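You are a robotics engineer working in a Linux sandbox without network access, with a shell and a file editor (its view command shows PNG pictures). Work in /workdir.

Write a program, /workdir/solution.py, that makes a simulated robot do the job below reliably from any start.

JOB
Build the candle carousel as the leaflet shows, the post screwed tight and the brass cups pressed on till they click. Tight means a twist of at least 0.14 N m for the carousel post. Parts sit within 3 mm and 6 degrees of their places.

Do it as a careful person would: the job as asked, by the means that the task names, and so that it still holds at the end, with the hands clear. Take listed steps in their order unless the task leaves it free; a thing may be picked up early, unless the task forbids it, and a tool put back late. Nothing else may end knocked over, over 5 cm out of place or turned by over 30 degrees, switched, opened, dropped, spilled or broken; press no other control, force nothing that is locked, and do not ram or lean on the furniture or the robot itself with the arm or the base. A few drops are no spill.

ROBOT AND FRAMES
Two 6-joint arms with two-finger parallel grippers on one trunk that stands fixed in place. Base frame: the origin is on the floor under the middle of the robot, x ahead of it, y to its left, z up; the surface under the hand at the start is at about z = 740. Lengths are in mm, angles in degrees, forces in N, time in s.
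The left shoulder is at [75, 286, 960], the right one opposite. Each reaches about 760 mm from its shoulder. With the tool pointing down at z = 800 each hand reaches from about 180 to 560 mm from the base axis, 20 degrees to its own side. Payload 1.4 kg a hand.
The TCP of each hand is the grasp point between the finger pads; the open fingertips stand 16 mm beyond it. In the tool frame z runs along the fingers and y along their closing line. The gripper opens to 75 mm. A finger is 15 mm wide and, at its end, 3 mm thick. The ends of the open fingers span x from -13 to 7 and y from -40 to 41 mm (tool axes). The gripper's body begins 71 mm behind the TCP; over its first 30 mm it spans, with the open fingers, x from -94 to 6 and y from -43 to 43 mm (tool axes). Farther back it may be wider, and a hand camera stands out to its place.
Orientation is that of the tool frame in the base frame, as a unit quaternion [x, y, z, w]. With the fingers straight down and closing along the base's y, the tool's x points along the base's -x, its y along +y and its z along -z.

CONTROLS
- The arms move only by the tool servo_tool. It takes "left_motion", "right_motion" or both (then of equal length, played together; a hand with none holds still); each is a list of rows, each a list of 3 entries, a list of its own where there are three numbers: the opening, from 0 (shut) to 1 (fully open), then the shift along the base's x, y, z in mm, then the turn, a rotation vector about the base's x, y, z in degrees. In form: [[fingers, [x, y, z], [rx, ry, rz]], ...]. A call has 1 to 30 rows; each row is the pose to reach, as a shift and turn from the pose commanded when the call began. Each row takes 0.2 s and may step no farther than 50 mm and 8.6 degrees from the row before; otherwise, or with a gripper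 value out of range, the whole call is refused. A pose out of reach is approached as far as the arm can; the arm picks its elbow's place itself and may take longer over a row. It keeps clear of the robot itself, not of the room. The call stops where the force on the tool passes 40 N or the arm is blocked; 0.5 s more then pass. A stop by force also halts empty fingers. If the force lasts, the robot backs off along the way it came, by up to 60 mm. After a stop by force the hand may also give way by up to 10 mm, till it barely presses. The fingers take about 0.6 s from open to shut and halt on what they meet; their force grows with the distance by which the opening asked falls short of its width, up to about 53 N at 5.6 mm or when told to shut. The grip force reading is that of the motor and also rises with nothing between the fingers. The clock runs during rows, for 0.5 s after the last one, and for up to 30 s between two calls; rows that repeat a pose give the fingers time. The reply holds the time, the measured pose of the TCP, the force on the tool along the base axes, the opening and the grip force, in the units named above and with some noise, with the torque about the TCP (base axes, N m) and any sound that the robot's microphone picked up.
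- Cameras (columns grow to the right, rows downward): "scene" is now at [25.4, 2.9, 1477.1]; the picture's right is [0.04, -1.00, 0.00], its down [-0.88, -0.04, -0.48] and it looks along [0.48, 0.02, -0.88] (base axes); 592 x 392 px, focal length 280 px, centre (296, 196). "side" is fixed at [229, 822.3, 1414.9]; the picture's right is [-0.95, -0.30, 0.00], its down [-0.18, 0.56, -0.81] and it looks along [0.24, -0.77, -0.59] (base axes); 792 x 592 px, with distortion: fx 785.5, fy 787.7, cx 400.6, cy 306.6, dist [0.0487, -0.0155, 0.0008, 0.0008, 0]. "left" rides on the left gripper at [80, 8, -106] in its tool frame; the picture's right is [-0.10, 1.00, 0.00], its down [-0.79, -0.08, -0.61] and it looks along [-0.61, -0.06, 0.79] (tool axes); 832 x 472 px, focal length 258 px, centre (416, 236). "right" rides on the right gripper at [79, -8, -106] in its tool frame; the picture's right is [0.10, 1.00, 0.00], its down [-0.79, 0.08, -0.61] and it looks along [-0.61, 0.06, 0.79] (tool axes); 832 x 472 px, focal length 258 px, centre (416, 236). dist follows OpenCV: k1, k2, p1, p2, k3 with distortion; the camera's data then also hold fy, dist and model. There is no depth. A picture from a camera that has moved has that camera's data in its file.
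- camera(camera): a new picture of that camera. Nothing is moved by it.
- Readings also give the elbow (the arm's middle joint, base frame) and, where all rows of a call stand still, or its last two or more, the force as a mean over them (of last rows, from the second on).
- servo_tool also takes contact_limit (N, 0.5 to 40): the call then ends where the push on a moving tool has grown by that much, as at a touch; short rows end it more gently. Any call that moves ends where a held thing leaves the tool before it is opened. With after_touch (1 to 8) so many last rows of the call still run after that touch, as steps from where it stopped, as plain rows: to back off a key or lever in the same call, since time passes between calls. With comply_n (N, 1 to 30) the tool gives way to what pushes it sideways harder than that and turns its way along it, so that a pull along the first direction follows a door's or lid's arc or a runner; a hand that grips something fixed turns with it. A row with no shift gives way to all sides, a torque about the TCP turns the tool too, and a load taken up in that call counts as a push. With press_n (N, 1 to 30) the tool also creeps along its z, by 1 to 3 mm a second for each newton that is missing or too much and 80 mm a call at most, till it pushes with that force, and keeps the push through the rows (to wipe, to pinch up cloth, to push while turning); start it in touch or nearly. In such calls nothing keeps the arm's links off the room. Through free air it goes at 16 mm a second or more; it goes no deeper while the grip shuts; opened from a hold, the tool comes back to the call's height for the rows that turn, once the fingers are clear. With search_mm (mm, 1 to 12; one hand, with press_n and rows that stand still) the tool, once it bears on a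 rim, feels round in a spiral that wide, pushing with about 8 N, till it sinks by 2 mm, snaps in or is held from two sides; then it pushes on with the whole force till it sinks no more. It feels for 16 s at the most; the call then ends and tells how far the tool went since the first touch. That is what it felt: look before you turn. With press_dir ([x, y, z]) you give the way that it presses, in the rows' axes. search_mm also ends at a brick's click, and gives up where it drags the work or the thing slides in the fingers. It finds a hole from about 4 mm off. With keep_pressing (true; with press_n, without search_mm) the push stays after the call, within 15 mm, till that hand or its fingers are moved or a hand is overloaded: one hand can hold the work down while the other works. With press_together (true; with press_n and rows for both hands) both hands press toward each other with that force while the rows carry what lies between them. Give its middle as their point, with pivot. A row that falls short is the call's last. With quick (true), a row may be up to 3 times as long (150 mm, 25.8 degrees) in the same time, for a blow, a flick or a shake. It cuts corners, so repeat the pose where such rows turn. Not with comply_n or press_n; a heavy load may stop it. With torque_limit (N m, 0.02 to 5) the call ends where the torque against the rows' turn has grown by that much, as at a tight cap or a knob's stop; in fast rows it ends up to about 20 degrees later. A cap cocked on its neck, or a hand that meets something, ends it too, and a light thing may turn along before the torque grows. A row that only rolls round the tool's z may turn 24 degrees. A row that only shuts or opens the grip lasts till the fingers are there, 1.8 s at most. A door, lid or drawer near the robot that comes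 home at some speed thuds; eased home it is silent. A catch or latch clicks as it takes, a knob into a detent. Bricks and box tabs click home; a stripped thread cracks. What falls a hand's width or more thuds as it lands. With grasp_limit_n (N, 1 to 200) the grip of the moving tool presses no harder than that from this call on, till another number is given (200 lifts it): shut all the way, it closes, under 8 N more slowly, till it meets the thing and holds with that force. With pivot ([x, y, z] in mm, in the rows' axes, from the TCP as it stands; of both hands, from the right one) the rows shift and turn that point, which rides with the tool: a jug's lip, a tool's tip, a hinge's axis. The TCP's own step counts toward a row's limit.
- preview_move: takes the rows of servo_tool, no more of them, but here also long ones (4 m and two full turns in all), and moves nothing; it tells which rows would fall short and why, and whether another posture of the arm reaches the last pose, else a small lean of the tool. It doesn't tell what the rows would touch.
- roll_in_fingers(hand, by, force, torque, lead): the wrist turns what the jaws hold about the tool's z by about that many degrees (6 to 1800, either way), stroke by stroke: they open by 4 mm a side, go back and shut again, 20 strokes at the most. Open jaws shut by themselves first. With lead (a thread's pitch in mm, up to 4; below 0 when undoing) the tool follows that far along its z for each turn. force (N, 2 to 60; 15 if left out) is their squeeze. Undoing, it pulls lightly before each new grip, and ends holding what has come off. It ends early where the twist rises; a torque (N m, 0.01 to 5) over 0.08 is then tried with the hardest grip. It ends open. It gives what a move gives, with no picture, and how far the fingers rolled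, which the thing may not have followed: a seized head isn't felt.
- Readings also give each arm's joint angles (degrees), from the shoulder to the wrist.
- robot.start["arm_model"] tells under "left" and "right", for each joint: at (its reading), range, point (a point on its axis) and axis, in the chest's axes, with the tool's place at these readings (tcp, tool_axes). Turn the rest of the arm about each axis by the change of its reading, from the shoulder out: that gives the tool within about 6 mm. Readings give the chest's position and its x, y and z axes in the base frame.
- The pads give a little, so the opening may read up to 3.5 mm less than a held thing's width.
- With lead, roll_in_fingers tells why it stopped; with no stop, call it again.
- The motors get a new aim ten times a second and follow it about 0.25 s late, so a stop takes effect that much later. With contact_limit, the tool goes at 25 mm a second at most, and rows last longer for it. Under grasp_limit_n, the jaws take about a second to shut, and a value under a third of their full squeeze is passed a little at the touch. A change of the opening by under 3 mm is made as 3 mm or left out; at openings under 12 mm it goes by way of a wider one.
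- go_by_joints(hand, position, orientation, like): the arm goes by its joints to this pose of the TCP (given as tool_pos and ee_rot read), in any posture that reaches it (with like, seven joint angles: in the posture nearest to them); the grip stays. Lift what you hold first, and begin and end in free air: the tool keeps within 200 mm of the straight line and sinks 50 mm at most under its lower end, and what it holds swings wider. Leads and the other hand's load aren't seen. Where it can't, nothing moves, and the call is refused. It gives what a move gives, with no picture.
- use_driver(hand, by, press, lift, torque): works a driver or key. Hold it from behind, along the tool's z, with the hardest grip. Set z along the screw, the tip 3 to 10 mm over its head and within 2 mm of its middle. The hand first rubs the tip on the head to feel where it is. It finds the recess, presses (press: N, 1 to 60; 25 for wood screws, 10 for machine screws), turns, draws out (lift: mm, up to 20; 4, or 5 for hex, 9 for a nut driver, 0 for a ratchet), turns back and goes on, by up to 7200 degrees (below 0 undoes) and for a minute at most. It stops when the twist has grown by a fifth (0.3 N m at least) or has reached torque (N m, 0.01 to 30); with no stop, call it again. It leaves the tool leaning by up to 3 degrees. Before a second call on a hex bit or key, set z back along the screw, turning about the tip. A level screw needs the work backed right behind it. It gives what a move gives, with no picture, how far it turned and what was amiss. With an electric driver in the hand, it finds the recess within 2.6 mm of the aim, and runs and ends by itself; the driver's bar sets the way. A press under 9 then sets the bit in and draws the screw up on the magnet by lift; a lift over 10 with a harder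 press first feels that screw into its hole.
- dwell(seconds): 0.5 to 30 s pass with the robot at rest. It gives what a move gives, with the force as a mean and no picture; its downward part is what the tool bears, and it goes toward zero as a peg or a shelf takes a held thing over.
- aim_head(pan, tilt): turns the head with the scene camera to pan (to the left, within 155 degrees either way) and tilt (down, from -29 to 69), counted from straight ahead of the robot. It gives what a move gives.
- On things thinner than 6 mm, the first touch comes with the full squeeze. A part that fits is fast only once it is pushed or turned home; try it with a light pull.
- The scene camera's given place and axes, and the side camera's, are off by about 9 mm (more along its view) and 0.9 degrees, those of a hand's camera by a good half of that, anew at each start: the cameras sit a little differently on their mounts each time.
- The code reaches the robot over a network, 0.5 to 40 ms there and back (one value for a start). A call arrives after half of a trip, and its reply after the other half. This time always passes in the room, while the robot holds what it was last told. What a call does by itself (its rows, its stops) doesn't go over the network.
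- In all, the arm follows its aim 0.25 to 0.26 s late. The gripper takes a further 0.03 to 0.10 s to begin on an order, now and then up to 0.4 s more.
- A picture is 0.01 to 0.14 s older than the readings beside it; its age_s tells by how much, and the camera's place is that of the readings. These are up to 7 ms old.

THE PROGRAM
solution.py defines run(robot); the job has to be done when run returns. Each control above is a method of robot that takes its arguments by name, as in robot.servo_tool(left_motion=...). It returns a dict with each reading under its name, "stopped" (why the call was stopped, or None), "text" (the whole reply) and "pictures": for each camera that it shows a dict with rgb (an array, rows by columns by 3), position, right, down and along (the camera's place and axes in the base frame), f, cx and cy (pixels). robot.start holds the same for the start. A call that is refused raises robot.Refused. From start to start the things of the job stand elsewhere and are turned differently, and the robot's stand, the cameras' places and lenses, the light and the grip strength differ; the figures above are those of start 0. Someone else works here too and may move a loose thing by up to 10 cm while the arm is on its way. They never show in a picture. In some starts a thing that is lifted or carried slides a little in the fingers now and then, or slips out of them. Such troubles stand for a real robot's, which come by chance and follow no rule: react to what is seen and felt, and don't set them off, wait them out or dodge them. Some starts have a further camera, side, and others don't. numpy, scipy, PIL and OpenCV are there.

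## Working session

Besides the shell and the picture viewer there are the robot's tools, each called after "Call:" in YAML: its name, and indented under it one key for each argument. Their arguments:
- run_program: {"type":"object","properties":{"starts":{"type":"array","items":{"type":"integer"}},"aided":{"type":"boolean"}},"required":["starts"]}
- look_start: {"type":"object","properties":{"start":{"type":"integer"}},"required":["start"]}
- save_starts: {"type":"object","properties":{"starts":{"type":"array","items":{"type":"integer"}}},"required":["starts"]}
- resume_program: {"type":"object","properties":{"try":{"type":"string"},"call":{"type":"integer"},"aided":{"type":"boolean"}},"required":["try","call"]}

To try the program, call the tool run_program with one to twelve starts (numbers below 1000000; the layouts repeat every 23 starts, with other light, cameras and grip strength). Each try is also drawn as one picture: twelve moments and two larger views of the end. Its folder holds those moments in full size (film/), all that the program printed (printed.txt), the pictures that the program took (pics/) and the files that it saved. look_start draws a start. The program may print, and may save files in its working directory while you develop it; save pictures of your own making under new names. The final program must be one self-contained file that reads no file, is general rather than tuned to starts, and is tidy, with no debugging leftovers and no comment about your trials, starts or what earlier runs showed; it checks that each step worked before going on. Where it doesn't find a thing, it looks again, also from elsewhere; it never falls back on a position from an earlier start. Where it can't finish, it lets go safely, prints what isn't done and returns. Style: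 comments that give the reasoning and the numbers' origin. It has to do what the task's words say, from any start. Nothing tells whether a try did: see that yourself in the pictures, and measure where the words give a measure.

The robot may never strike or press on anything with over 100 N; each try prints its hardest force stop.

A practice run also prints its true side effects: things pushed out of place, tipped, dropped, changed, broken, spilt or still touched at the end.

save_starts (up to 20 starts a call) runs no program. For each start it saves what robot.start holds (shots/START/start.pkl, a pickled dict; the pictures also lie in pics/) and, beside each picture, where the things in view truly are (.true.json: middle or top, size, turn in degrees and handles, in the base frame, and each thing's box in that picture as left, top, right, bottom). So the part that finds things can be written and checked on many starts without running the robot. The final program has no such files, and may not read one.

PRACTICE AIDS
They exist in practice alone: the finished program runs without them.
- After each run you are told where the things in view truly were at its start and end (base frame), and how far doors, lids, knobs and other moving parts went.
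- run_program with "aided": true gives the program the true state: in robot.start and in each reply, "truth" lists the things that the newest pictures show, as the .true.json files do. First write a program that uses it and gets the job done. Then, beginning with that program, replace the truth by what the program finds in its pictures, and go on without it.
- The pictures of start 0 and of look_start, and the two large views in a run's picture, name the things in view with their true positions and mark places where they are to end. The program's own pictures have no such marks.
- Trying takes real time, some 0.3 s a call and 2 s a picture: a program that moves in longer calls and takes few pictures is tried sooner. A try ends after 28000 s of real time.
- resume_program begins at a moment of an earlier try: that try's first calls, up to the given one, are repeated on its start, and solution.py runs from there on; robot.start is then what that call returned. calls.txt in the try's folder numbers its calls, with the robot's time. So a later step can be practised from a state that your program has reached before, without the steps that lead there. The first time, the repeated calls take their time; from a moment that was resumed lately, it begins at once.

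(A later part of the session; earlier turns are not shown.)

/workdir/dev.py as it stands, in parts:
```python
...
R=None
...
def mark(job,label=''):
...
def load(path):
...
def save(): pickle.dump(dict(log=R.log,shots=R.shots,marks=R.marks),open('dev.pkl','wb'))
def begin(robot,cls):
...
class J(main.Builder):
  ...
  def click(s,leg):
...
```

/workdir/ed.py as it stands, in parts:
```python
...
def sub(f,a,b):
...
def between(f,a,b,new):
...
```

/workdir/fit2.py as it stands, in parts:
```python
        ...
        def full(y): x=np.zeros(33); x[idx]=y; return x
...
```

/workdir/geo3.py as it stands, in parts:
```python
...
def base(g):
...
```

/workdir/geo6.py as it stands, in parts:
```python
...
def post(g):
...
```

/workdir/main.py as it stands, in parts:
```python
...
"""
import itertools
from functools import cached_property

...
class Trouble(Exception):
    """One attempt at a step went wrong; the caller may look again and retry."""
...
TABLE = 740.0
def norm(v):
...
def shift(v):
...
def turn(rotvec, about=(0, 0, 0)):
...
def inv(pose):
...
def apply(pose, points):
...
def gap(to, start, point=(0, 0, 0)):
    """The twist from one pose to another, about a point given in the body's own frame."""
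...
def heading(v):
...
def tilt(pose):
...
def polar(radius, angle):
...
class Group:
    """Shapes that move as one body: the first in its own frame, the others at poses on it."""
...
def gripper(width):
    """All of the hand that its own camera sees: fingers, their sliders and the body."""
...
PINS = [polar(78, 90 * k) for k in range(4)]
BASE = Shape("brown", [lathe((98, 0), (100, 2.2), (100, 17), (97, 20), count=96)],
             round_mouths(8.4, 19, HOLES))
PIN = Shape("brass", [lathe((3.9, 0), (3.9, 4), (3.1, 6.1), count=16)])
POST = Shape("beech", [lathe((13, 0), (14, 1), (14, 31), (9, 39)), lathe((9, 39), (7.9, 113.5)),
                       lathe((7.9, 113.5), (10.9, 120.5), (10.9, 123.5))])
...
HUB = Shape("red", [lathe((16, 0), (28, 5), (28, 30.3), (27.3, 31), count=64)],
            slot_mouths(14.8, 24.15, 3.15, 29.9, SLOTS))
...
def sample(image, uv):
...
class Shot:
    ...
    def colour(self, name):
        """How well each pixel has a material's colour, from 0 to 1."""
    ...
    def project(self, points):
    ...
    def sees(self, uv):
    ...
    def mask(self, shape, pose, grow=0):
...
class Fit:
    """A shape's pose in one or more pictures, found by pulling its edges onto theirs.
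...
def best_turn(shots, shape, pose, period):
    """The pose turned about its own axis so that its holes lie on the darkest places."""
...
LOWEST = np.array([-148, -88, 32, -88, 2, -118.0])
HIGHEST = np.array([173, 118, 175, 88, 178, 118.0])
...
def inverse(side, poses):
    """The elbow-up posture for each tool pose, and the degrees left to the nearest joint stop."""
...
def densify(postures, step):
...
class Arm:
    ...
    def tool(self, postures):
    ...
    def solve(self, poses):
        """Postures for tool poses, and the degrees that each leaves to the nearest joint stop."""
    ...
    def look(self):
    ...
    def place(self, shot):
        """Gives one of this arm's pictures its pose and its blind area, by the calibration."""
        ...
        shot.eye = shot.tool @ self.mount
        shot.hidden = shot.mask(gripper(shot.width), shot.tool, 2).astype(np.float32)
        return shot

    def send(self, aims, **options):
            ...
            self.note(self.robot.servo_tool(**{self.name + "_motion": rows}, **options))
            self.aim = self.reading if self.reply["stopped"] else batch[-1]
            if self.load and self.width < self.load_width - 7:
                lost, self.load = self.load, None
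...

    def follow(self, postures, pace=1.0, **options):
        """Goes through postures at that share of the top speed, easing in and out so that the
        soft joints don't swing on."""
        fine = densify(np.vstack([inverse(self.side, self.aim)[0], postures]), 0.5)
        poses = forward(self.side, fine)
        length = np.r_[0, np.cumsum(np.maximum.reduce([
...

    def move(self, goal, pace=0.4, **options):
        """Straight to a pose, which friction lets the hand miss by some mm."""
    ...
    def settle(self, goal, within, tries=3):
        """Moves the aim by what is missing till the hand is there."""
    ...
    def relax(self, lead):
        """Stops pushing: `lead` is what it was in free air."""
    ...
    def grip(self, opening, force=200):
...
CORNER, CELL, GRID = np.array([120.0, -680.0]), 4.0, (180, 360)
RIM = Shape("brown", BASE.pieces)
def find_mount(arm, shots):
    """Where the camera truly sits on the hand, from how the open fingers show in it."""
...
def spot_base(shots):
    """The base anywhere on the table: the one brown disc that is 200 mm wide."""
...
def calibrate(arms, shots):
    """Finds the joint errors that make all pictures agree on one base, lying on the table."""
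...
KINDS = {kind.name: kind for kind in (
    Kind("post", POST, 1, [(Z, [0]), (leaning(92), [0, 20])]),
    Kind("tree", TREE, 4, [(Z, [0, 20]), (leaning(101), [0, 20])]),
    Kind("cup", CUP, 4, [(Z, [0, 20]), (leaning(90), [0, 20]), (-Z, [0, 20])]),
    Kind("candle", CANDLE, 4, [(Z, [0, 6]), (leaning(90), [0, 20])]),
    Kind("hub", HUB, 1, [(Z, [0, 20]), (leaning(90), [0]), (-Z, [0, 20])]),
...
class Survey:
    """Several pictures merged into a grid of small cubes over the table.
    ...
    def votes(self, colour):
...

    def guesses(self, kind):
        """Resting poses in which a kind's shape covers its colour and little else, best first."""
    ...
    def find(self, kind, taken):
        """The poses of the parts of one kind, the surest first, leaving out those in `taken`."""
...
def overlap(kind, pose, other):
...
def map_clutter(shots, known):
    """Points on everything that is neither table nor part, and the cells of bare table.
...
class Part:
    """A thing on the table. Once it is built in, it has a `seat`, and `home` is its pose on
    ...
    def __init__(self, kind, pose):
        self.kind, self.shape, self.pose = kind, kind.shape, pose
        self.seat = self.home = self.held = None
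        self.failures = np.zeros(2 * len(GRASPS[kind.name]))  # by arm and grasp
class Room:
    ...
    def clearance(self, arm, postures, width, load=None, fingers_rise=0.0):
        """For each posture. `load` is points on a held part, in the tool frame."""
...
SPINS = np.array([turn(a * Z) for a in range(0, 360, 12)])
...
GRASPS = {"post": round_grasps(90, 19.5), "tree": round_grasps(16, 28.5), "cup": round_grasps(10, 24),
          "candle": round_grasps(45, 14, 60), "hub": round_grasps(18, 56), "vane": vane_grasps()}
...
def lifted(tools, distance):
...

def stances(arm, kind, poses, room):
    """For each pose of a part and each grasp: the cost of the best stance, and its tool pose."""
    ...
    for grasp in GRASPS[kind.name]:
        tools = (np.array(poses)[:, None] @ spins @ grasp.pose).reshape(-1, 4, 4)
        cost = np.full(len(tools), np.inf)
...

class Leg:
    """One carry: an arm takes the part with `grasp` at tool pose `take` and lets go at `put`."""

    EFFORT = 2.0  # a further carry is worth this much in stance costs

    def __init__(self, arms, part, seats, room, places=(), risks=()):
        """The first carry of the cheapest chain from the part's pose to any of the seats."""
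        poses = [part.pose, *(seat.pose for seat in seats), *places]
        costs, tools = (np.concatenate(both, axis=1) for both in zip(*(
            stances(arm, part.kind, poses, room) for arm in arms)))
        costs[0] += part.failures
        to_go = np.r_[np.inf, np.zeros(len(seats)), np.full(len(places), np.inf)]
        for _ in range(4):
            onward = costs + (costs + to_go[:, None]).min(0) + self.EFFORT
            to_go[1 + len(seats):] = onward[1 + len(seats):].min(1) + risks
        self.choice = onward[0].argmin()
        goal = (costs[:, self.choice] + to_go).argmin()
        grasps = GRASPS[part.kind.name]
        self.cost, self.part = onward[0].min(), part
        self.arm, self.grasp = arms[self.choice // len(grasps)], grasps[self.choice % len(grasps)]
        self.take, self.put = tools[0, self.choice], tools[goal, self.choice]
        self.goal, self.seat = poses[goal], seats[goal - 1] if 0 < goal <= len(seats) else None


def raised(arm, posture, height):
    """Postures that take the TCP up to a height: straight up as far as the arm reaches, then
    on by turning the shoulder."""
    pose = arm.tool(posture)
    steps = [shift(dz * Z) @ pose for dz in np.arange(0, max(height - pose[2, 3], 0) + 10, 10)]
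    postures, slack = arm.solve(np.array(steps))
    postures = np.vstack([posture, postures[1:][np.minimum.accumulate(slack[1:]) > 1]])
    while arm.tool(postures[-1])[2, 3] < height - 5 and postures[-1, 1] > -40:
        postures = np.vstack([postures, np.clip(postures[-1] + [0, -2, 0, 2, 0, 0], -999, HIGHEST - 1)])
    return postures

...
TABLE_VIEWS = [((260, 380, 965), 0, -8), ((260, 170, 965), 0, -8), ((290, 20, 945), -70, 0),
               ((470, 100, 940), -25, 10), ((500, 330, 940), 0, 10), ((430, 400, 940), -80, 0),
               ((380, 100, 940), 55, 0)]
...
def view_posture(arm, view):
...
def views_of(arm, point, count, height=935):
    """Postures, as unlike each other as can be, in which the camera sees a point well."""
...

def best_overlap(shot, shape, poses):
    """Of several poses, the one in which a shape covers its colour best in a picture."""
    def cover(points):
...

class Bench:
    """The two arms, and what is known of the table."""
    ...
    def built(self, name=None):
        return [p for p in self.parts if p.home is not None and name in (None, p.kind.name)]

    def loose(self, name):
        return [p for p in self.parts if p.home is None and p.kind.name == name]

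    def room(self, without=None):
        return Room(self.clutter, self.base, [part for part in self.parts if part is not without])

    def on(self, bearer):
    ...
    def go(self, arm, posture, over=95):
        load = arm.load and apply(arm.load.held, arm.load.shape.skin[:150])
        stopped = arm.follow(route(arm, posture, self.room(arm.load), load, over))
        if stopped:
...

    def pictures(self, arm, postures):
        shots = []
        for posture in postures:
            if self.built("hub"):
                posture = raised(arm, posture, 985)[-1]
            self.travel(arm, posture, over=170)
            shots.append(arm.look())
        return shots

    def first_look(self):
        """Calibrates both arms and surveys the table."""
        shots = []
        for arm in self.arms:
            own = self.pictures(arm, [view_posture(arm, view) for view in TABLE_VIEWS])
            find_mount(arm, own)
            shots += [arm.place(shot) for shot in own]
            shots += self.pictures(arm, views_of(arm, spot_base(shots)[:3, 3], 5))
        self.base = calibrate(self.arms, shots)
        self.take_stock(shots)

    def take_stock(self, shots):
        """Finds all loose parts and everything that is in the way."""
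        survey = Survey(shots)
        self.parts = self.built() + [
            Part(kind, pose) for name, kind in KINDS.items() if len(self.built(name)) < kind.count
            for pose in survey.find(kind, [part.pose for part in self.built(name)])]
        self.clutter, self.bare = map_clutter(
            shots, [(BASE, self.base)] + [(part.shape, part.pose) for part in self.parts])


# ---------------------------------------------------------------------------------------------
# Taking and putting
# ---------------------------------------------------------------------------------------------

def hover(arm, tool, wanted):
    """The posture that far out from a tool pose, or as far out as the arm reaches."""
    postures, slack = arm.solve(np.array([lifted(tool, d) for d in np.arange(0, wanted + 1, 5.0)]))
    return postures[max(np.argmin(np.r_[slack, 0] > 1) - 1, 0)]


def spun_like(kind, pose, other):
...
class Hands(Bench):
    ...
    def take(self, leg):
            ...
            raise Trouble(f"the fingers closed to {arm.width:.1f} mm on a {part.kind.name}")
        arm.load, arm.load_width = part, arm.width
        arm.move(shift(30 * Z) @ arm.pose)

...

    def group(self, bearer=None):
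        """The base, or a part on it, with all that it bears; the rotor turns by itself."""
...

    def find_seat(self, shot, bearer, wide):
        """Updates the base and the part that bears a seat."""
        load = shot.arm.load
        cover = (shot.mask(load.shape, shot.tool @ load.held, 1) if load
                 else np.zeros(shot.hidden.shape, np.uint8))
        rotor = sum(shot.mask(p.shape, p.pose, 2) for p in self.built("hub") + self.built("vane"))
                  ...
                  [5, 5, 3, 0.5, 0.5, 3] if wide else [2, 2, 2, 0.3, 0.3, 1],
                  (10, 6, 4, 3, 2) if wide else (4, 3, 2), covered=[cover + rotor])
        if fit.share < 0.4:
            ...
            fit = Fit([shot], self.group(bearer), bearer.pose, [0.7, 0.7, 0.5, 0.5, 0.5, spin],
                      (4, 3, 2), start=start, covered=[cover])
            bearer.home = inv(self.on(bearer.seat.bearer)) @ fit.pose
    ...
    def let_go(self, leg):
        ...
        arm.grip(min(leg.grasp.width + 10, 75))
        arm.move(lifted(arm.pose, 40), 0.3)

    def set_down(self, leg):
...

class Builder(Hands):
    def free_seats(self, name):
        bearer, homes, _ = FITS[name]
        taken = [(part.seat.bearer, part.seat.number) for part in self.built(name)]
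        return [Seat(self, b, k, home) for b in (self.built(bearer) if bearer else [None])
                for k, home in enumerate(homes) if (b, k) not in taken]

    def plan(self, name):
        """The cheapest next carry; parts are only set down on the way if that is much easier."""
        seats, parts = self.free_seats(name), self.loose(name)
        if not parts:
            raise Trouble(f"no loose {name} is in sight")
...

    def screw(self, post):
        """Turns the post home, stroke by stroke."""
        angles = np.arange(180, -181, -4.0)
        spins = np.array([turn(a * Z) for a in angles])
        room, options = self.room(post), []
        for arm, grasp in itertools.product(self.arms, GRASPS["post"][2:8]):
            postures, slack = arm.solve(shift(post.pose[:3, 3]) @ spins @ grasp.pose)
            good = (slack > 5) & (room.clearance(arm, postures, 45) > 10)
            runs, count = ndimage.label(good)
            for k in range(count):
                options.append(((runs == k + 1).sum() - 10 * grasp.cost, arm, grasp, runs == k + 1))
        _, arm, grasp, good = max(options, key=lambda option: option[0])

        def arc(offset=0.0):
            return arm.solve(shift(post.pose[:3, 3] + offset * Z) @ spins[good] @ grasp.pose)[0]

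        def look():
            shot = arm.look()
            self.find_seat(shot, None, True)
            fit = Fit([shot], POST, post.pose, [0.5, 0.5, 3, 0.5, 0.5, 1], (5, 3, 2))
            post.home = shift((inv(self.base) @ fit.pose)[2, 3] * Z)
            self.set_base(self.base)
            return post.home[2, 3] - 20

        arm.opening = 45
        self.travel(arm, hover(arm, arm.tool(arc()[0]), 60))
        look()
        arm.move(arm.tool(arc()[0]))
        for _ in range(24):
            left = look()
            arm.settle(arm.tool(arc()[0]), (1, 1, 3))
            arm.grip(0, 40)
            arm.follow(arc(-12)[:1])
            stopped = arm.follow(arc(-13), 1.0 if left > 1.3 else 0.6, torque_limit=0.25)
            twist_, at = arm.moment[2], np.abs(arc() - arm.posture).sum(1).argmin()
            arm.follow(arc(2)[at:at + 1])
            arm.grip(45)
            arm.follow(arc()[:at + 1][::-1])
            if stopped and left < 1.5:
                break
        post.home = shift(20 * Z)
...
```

View /workdir/runs/022_start0/film.png

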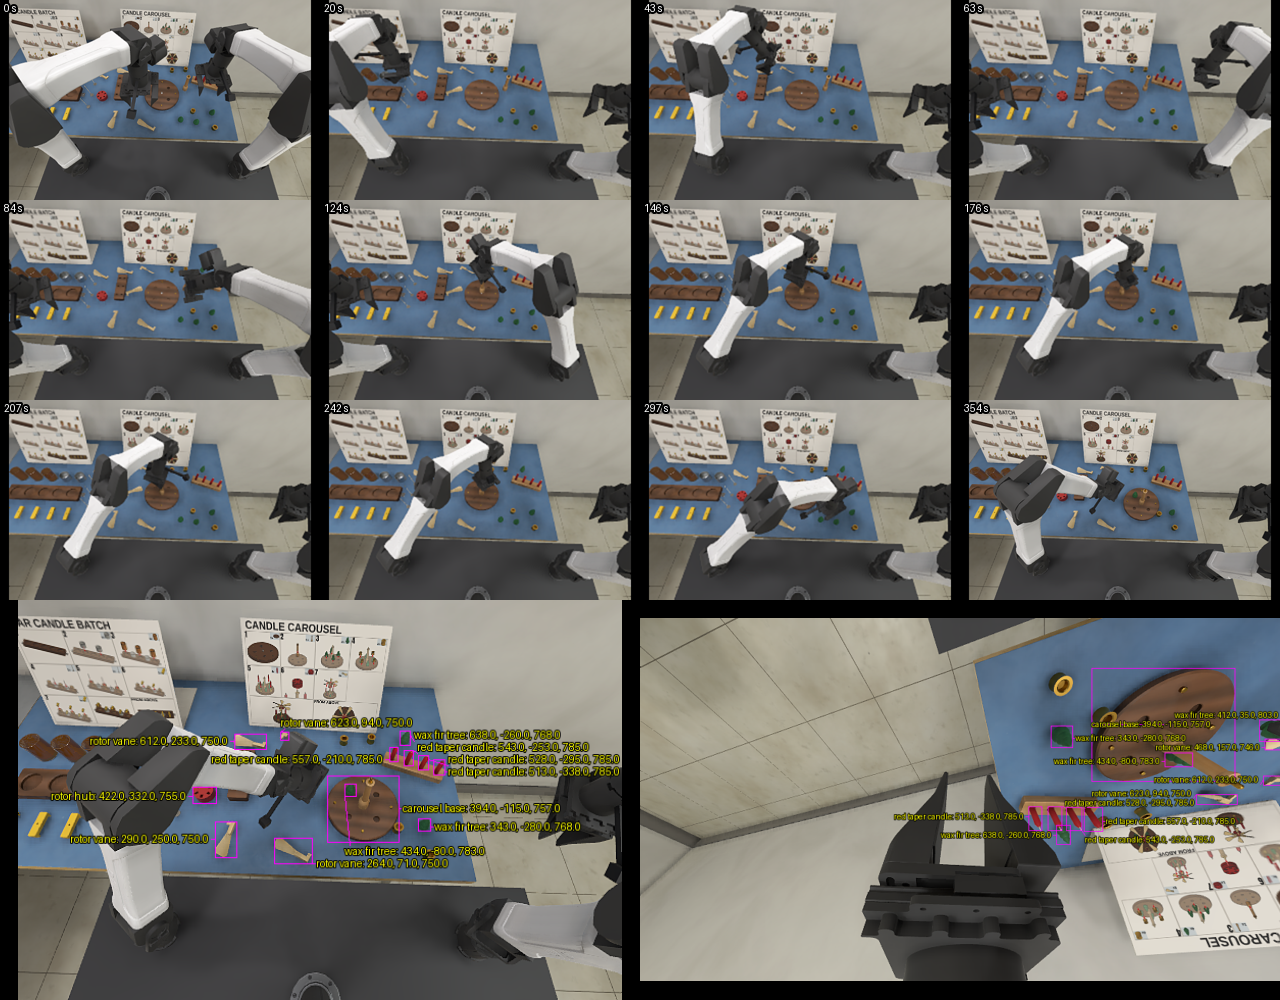

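```bash
cd /workdir && cat > trk.py <<'EOF'
"development only: python trk.py RUN START x y z [from to step]: crops round a place over time"
import sys,see,vw,cv2
from main import *
D=see.opened(*sys.argv[1:3]); c=np.array(sys.argv[3:6],float); a,b,n=map(int,(sys.argv[6:9] or (0,9999,12))); ims=[];lab=[]
for s in D['shots']:
    p=(c-s['eye'][:3,3])@s['eye'][:3,:3]; uv=p[:2]/p[2]*s['f']+s['centre']
    if a<=s['n']<=b and p[2]>30 and 10<uv[0]<820 and 10<uv[1]<460:
        S=see.shot(s)
        if S.sees(uv[None])[0]: h=int(min(70*258/p[2],200)); ims.append(see.draw(S,[],(h,h),90/h,c)); lab.append(s['n'])
k=np.unique(np.linspace(0,len(ims)-1,n).round().astype(int)); vw.montage([ims[i] for i in k],6,'v/a.png',[lab[i] for i in k])
EOF
python trk.py 22 3 545 -300 760 0 999 18; python see.py 22 3 | cut -c1-110 | sed -n 1,18p; grep -c . runs/022_start3/calls.txt; python lg.py 22 3 1 200 90 | grep -v "w [0-9.]* $" | cut -c1-200
```

```text
52 r take POST 0.97/144 [-3.  -1.4 -1.6  0.  -0.   0.1]
55 r take POST 0.95/175 [ 0.2  0.2 -0.6 -0.1  0.3  2.4]
63 r observe POST 0.95/138 [-0.5  1.2  0.2  0.1  0.8  0. ] BASE 0.97/155 [-1.   0.2 -0.2  0.2  0.2  0.2]
65 r observe POST 0.91/139 [-0.  -0.  -0.  -0.4  0.5  0. ] BASE 0.97/173 [ 0.1 -0.   0.3  0.  -0.1 -0.1]
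67 r observe POST 0.91/140 [-0.1 -0.1  0.  -0.3  0.4  0. ] BASE 0.98/184 [ 0.1 -0.  -0.   0.  -0.   0. ]
69 r observe POST 0.89/139 [-0.9 -1.5  0.  -1.   0.8 -0. ] BASE 0.94/217 [ 0.1 -0.3  0.1 -0.  -0.  -0.1]
71 r observe POST 0.89/136 [-0.6 -0.7  0.1 -0.4  0.4 -0. ] BASE 0.93/213 [-0.2 -0.  -0.3 -0.  -0.   0. ]
75 r carry BASE 0.96/328 [ 0.   0.1  0.4  0.1 -0.2 -0. ] POST 0.97/168 [-0.2 -0.2 -0.5 -0.4  0.4  0.1]
78 l look BASE 0.91/384 [ 0.8  0.6  0.1  0.1 -0.3 -0.1] POST 0.93/121 [-0.1 -0.2  0.1 -0.1 -0.  -0. ]
80 l look BASE 0.92/413 [ 0.5  0.4 -0.2  0.  -0.   0.1] POST 0.92/155 [-0.1 -0.2 -0.3 -0.2  0.1 -0.1]
90 l look BASE 0.90/418 [-1.4  1.3  0.1  0.1  0.  -0.1] POST 0.89/159 [-0.1 -0.1 -0.5 -0.2  0.1  0. ]
101 l look BASE 0.92/417 [-1.2  0.3 -0.2  0.1 -0.  -0.2] POST 0.93/160 [ 0.  -0.1 -0.8 -0.3  0.1 -0. ]
110 l look BASE 0.91/413 [ 0.5  0.9  0.3  0.  -0.1 -0.1] POST 0.93/160 [-0.  -0.1 -0.6 -0.3  0.1 -0. ]
121 l look BASE 0.91/415 [-4.7  3.5  0.1  0.1 -0.  -0.4] POST 0.92/159 [-0.1 -0.2 -0.8 -0.3  0.1 -0. ]
132 l look BASE 0.92/414 [ 0.4  1.3  0.2 -0.1  0.   0.1] POST 0.91/161 [-0.1 -0.2 -1.  -0.4  0.2  0. ]
142 l look BASE 0.92/418 [-3.7  4.1 -0.2 -0.   0.1 -0.4] POST 0.93/160 [ 0.  -0.2 -0.7 -0.2  0.1 -0. ]
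154 r take TREE 1.00/59 [ 0.4  0.5 -0.5 -0.  -0.  -0.2]
157 r take TREE 0.92/77 [-0.1 -0.4  0.7 -0.   0.  -0.2]
200
147 l 30x o0 [-2.5  2.6 -0.8] {'torque_limit': 0.25} t282.9 [371.8 -26.1 864.3] F [ 0.8 -0.4 -0.5] Mz -0.03 w 18.5 stopped in row 23 (left hand): the torque grew by the amount asked; the commanded pos
```

View /workdir/v/a.png

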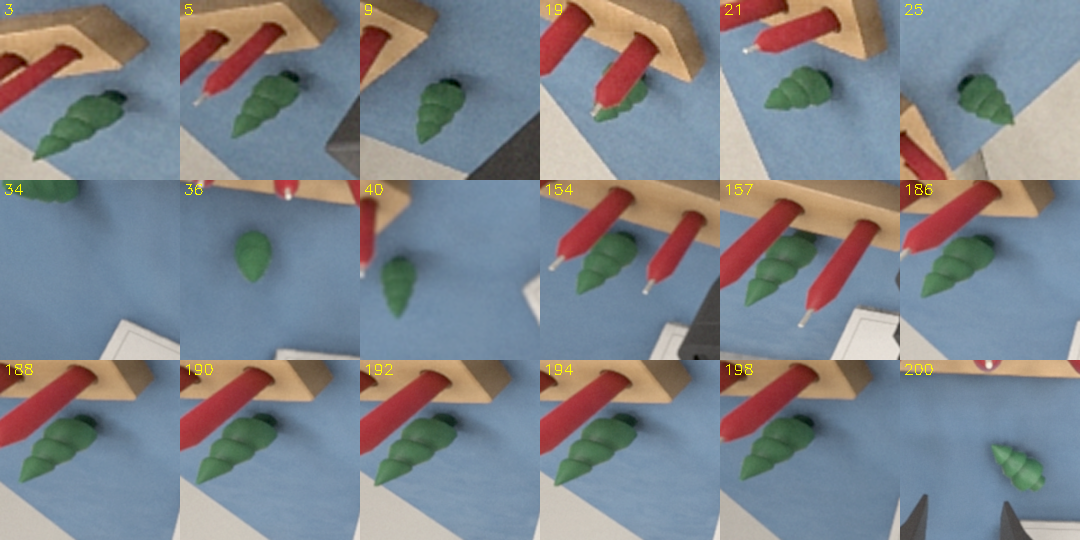

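```bash
cd /workdir && python - <<'EOF'
import see,numpy as np
D=see.opened(22,3)
L={l[0]:l for l in D['log']}
print((np.array([r[1] for r in L[199][2]['right_motion']])+L[197][3]['right_tool_pos']).round().T)
for n in range(110,122): 
    l=L[n]
    if l[1]!='camera': r=l[3]; print(n,len(l[2]['left_motion']),r['left_tool_pos'],r['left_contact_force'],r['left_gripper_width'])
EOF
```

```text
[[ 410.  410.  425.  450.  472.  492.  508.  521.  530.  535.  537.  537.]
 [ -75.  -75.  -91. -120. -152. -185. -219. -255. -284. -307. -315. -315.]
 [ 820.  841.  853.  852.  851.  850.  849.  849.  848.  847.  842.  837.]]
111 2 [382.2, -35.4, 864.0] [-0.3, 0.0, -0.1] 45.6
112 2 [383.6, -36.6, 867.0] [-0.5, 0.1, 0.2] 45.6
113 2 [383.4, -36.4, 866.6] [-1.1, 0.6, -0.2] 18.5
114 2 [383.8, -36.4, 866.1] [2.9, -3.5, 7.8] 18.5
115 30 [383.5, -31.9, 865.0] [-0.5, -0.3, 3.8] 18.5
116 1 [383.6, -31.9, 864.8] [-1.4, 1.5, 3.1] 18.5
117 2 [380.8, -29.0, 867.0] [-3.4, 3.7, 0.0] 18.5
118 2 [381.0, -28.6, 866.9] [0.8, -0.3, 0.4] 45.6
119 30 [383.8, -36.4, 865.4] [1.2, -1.5, -0.3] 45.6
120 2 [383.2, -36.6, 866.4] [-3.5, 4.1, 0.3] 45.6
```

```bash
cd /workdir && python - <<'EOF'
from ed import *
sub('d_arm.py','''            self.aim = self.reading if self.reply["stopped"] else batch[-1]
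''','''            short = self.reply["stopped"] or "out of reach" in self.reply["text"]
            self.aim = self.reading if short else batch[-1]
''')
sub('d_arm.py','''        fine = densify(np.vstack([inverse(self.side, self.aim)[0], postures]), 0.5)
''','''        postures = np.clip(postures, LOWEST - [1, 1, 5, 1, 1, 1], HIGHEST + 1)
        fine = densify(np.vstack([inverse(self.side, self.aim)[0], postures]), 0.5)
''')
sub('d_arm.py','''        shot.hidden = shot.mask(gripper(shot.width), shot.tool, 2).astype(np.float32)
''','''        shot.hidden = shot.mask(gripper(shot.width), shot.tool, 2).astype(np.float32)
''')
# planner: stances for given grasps, legs from a held state
between('h_plan.py','def stances(','        tools = (np.array(poses)','''def stances(arm, kind, grasps, poses, room):
    """For each pose of a part and each grasp: the cost of the best stance, and its tool pose."""
    spins = SPINS if kind.round else SPINS[:1]
    costs, best = [], []
    for grasp in grasps:
''')
between('h_plan.py','class Leg:','def raised(','''class Leg:
    """One carry: an arm takes the part with `grasp` at tool pose `take` and lets go at `put`."""

    EFFORT = 2.0  # a further carry is worth this much in stance costs

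    def __init__(self, arms, part, seats, room, places=(), risks=()):
        """The first carry of the cheapest chain from the part's pose to any of the seats."""
        grasps = GRASPS[part.kind.name]
        poses = [part.pose, *(seat.pose for seat in seats), *places]
        costs, tools = (np.concatenate(both, axis=1) for both in zip(*(
            stances(arm, part.kind, grasps, poses, room) for arm in arms)))
        costs[:1 + len(seats)] += part.failures
        to_go = np.r_[np.inf, np.zeros(len(seats)), np.full(len(places), np.inf)]
        for _ in range(4):
            onward = costs + (costs + to_go[:, None]).min(0) + self.EFFORT
            to_go[1 + len(seats):] = onward[1 + len(seats):].min(1) + risks
        self.part = part
        self.choice = part.choice if any(arm.load is part for arm in arms) else onward[0].argmin()
        self.arm, self.grasp = arms[self.choice // len(grasps)], grasps[self.choice % len(grasps)]
        costs, tools = costs[:, self.choice], tools[:, self.choice]
        if self.arm.load is part:
            # It goes on as it lies in the fingers; any place is better than none.
            actual = copy.copy(self.grasp)
            actual.pose = inv(part.held)
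            costs, tools = (v[:, 0] for v in stances(self.arm, part.kind, [actual], poses, room))
            costs[0], costs[1:1 + len(seats)] = 0, costs[1:1 + len(seats)] + part.failures[self.choice]
            to_go[1:] = np.minimum(to_go[1:], 50)
        goal = (costs + to_go).argmin()
        self.cost = costs[0] + costs[goal] + to_go[goal] + self.EFFORT
        self.take, self.put = tools[0], tools[goal]
        self.goal, self.seat = poses[goal], seats[goal - 1] if 0 < goal <= len(seats) else None


''')
sub('a_frames.py','import itertools\n','import copy\nimport itertools\n')
sub('g_world.py','self.seat = self.home = self.held = None','self.seat = self.home = self.held = self.choice = None')
between('i_bench.py','''    def pictures(self''',None,'''    def pictures(self, arm, postures):
        shots = []
        for posture in postures:
            lowest = TABLE + (229 if self.built("hub") else 170) + hang(arm, arm.load)
            self.travel(arm, raised(arm, posture, lowest)[-1], over=170)
            shots.append(arm.look())
            if arm.load:
                shots[-1].hidden[shots[-1].mask(arm.load.shape, arm.pose @ arm.load.held, 12) > 0] = 1
        return shots

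    def first_look(self):
        """Calibrates both arms and surveys the table."""
        shots = []
        for arm in self.arms:
            own = self.pictures(arm, [view_posture(arm, view) for view in TABLE_VIEWS])
            find_mount(arm, own)
            shots += [arm.place(shot) for shot in own]
            shots += self.pictures(arm, views_of(arm, spot_base(shots)[:3, 3], 5))
        self.base = calibrate(self.arms, shots)
        self.take_stock(shots)

    def look_again(self, round_):
        """Surveys the table anew, each round from slightly different places."""
        shots = []
        for arm in sorted(self.arms, key=lambda arm: arm not in self.busy):
            aside = [*polar(25 * (round_ > 0), 137 * round_), 0]
            shots += self.pictures(arm, [view_posture(arm, (np.add(position, aside), yaw, pitch))
                                         for position, yaw, pitch in TABLE_VIEWS])
        self.find_base(shots)
        self.take_stock(shots)

    def group(self, bearer=None):
        """The base, or a part on it, with all that it bears; the rotor turns by itself."""
        others = [(part.shape, inv(self.on(bearer)) @ part.pose) for part in self.built()
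                  if (part.seat.bearer is bearer if bearer else part.kind.name not in ROTOR)]
        if bearer:
            return Group(bearer.shape, others)
        taken = [cup.seat.number for cup in self.built("cup")]
        return Group(BASE, others + [(PIN, shift([*pin, 20])) for k, pin in enumerate(PINS)
                                     if k not in taken])

    def find_base(self, shots):
        """Finds the base with all that is built on it, wherever it has been put."""
        spot = spot_base(shots)
        middle = spot[:3, 3] + 20 * Z
        shots = sorted((s for s in shots if s.sees(s.project([middle]))[0]),
                       key=lambda s: norm(s.eye[:3, 3] - middle))[:5]
        group = self.group()
        spot = Fit(shots, RIM, spot, [20, 20, 0.5, 0.1, 0.1, 0.1], (16, 11, 7, 5, 3)).pose
        turns = np.arange(-180, 180, 2)
        poses = np.array([spot @ turn((heading(self.base[:, 0]) + a) * Z) for a in turns])
        # Of turns that look alike, the least is taken.
        merit = sum(cover(shot, shape, poses @ at) for shot in shots for shape, at in group.others)
        fit = Fit(shots, group, poses[(merit - np.abs(turns) / 180 * len(shots) / 2).argmax()],
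                  [5, 5, 0.5, 0.1, 0.1, 4])
        if fit.share < 0.35:
            raise Trouble("the base is not in sight")
        self.set_base(fit.pose)
        for hub in self.built("hub"):
            group = self.group(hub)
            poses = np.array([hub.pose @ turn(a * Z) for a in turns])
            merit = sum(cover(shot, shape, poses @ at) for shot in shots for shape, at in group.others)
            start = poses[(merit - np.abs(turns) / 180 * len(shots) / 2).argmax()]
            start = start if group.others else best_turn(shots, HUB, start, 60)
            pose = Fit(shots, group, start, [1, 1, 1, 1, 1, 4]).pose
            hub.home = inv(hub.seat.bearer.pose) @ pose
            self.set_base(self.base)

    def take_stock(self, shots):
        """Finds all loose parts and everything that is in the way."""
        survey = Survey(shots)
        for part in self.built():
            bearer = part.seat.bearer
            if bearer and not bearer.seat or survey.presence(part.shape, part.pose) < -0.05:
                print(f"a {part.kind.name} has left its seat")
                part.seat = None
        old, self.parts = self.parts, self.built() + [arm.load for arm in self.arms if arm.load]
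        for name, kind in KINDS.items():
            missing = kind.count - sum(part.kind is kind for part in self.parts)
            for pose in survey.find(kind, [p.pose for p in self.built(name)])[:missing] if missing else []:
                self.parts.append(Part(kind, pose))
                for other in old:
                    if other.kind is kind and overlap(kind, pose, other.pose):
                        self.parts[-1].failures = other.failures
        self.clutter, self.bare = map_clutter(shots, [(BASE, self.base)] + [
            (p.shape, p.pose) for p in self.parts if not any(p is arm.load for arm in self.arms)])
''')
between('i_bench.py','def best_overlap(','class Bench','''def cover(shot, shape, poses):
    """For each pose, how well a shape covers its colour in a picture, from -1 to 1."""
    def share(points):
        uv = shot.project(np.c_[points, np.ones(len(points))] @ poses[:, :3].swapaxes(1, 2))
        seen = sample(shot.hidden, uv) < 0.5
        return (sample(shot.colour(shape.colour), uv) * seen).sum(1) / (seen.sum(1) + 1)

    return share(shape.core) - share(shape.halo)


def best_overlap(shot, shape, poses):
    return poses[cover(shot, shape, poses).argmax()]


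def hang(arm, part):
    """How far the fingers, or the part in them, reach below the TCP."""
    lowest = apply(arm.pose @ part.held, part.shape.corners)[:, 2].min() if part else np.inf
    return max(16, arm.pose[2, 3] - lowest)


ROTOR = ("hub", "vane")


''')
sub('i_bench.py','''[part for part in self.parts if part is not without])''','''[
            p for p in self.parts if p is not without and all(p is not a.load for a in self.arms)])''')
sub('i_bench.py',"self.room(arm.load)","self.room()")
sub('i_bench.py','if p.home is not None and','if p.seat and')
sub('i_bench.py','if p.home is None and','if not p.seat and')
sub('f_parts.py','''    def guesses(self''','''    def presence(self, shape, pose):
        """The mean vote for a shape's colour inside it."""
        cubes = (apply(pose, shape.core) - [*CORNER, TABLE])[:, [2, 0, 1]] / CELL
        return ndimage.map_coordinates(self.votes(shape.colour), cubes.T, order=1).mean()

    def guesses(self''')
between('j_handle.py','''    def group(''','''    def find_seat(''','')
sub('j_handle.py','''        cover = (shot.mask(load.shape, shot.tool @ load.held, 1) if load
                 else''','''        held = (shot.mask(load.shape, shot.tool @ load.held, 1) if load
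                else''')
sub('j_handle.py','covered=[cover + rotor]','covered=[held + rotor]')
sub('j_handle.py','covered=[cover])','covered=[held])')
sub('j_handle.py','''        arm.load, arm.load_width = part, arm.width
''','''        arm.load, arm.load_width, part.choice = part, arm.width, leg.choice
''')
sub('j_handle.py','''        arm.move(lifted(arm.pose, 40), 0.3)
''','''        self.back_out(arm)

    def back_out(self, arm, distance=40):
        arm.move(arm.tool(hover(arm, arm.pose, distance)), 0.3)
''')
between('k_job.py','''class Builder(Hands):''','''    def free_seats''','''class Builder(Hands):
    def __init__(self, robot):
        super().__init__(robot)
        self.tight = False

''')
sub('k_job.py','''        seats, parts = self.free_seats(name), self.loose(name)
''','''        seats = self.free_seats(name)
        parts = [arm.load for arm in self.arms if arm.load] or self.loose(name)
''')
between('k_job.py','''    def screw(''',None,'''    def screw(self, post):
        """Turns the post home, stroke by stroke."""
        spins = np.array([turn(a * Z) for a in range(180, -181, -4)])
        room, options = self.room(post), []
        for arm, grasp in itertools.product(self.arms, GRASPS["post"][2:8]):
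            tools = shift(post.pose[:3, 3]) @ spins @ grasp.pose
            postures, slack = arm.solve(tools)
            good = ((slack > 5) & (arm.solve(lifted(tools, 35))[1] > 0)
                    & (room.clearance(arm, postures, 45) > 10))
            runs, count = ndimage.label(good)
            options += [((runs == k).sum() - 10 * grasp.cost + postures[runs == k, 2].min() / 10,
                         arm, tools[runs == k]) for k in range(1, count + 1)]
        if not options:
            raise Trouble("no hand can turn the post")
        _, arm, tools = max(options, key=lambda option: option[0])
        first = post.pose[:3, 3].copy()

        def arc(sink=0.0, back=0.0):
            """A stroke round the post; `back` of what the base has drifted is undone on the way."""
            drift = post.pose[:3, 3] - first
            return arm.solve(np.array([shift(drift * [1 - b, 1 - b, 1] - sink * Z) @ tool for b, tool
                                       in zip(np.linspace(0, back, len(tools)), tools)]))[0]

        def thread_left():
            shot = arm.look()
            self.find_seat(shot, None, True)
            fit = Fit([shot], POST, post.pose, [0.5, 0.5, 3, 0.5, 0.5, 1], (5, 3, 2))
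            post.home = shift((inv(self.base) @ fit.pose)[2, 3] * Z)
            self.set_base(self.base)
            return post.home[2, 3] - 20

        arm.opening = 45
        self.travel(arm, hover(arm, tools[0], 60))
        thread_left()
        arm.move(arm.tool(arc()[0]))
        left = thread_left()
        for _ in range(30):
            arm.settle(arm.tool(arc()[0]), (1, 1, 3))
            lead = arm.lead
            arm.grip(0, 40)
            arm.follow(arc(12)[:1])
            stopped = arm.follow(arc(13, 0.5), 1.0 if left > 1.3 else 0.6, torque_limit=0.25)
            arm.relax(lead)
            arm.grip(45)
            arm.follow(arc()[:np.abs(arc() - arm.posture).sum(1).argmin() + 1][::-1])
            left = thread_left()
            if stopped and "torque" in stopped and left < 0.8:
                self.tight, post.home = True, shift(20 * Z)
                self.set_base(self.base)
                return self.back_out(arm, 60)
        raise Trouble("the post does not get tight")

    def carry(self, leg):
        arm, part = leg.arm, leg.part
        part.failures[leg.choice] += 3  # stays only if this carry goes wrong
        if not arm.load:
            self.take(leg)
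        if leg.seat:
            self.install(leg)
        else:
            self.set_down(leg)
        part.failures[leg.choice] -= 3

    def install(self, leg):
        arm, part = leg.arm, leg.part
        lead = self.insert(leg)
        if part.kind.name == "cup":
            self.click(leg)
        arm.relax(lead)
        part.seat, part.home = leg.seat, leg.seat.home
        if part.kind.name == "hub":
            part.home = inv(leg.seat.bearer.pose) @ spun_like(part.kind, leg.seat.pose,
                                                              arm.pose @ part.held)
        self.set_base(self.base)
        self.let_go(leg)
        self.check(arm.look(), part)

    def check(self, shot, part):
        self.find_seat(shot, part.seat.bearer, False)
        return Fit([shot], part.shape, part.pose, [0.5, 0.5, 4, 2, 2, 2], (6, 4, 3, 2))

    def retreat(self):
        """Stops pushing, frees fingers that hold no part, and rises out of whatever is near."""
        for arm in self.busy:
            arm.relax(0)
            if not arm.load and arm.opening == 0:
                arm.grip(min(arm.width + 12, 75))
            self.back_out(arm, 30)

    def next_kind(self):
        held = [arm.load.kind.name for arm in self.arms if arm.load]
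        return next(iter(held + [name for name, kind in KINDS.items()
                                 if len(self.built(name)) < kind.count]), None)

    def step(self):
        if self.built("post") and not self.tight:
            self.screw(self.built("post")[0])
        else:
            self.carry(self.plan(self.next_kind()))

    def build(self):
        troubles, unsure = 0, False
        while self.next_kind() and troubles < 6:
            try:
                if unsure:
                    self.retreat()
                    self.look_again(troubles - 1)
                    unsure = False
                self.step()
            except Trouble as trouble:
                print("Trouble:", trouble)
                troubles, unsure = troubles + 1, True
''')
s=open('dev.py').read()
s+='''  def step(s):
    mark(s); s.tr=[]; s.t0=time.time(); n=R.n
    try: super().step()
    finally: print(n,*s.tr)
  def carry(s,leg):
    s.tr+=[leg.part.kind.name,leg.arm.name[0],leg.choice%len(main.GRASPS[leg.part.kind.name]),'%s%.1f %.0fs'%('=' if leg.seat else '>',leg.cost,time.time()-s.t0)]; super().carry(leg)
  def screw(s,post):
    b=s.base; super().screw(post); s.tr+=['screw',main.gap(s.base,b)[[0,1,5]]]
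  def take_stock(s,shots):
    super().take_stock(shots); print(R.n,'stock',s.base[:2,3],*['%s%d'%(n[:2],len(s.loose(n))) for n in main.KINDS],[(p.kind.name,round(main.tilt(p.pose))) for p in s.parts if p.kind.round and main.tilt(p.pose)>10])
def go(robot,until=None):
    import traceback
    job,resumed=begin(robot,J)
    try:
        if not resumed: job.first_look()
        job.build()
    except Exception: print(traceback.format_exc()[-700:])
    finally: save()
'''
open('dev.py','w').write(s)
EOF
cat > solution.py <<'EOF'
import sys; sys.path.insert(0,'/workdir')
import dev
def run(robot): dev.go(robot)
EOF
python build.py; python -c "import dev"; python -m pyflakes main.py 2>/dev/null | head
```

```text
(no output)
```

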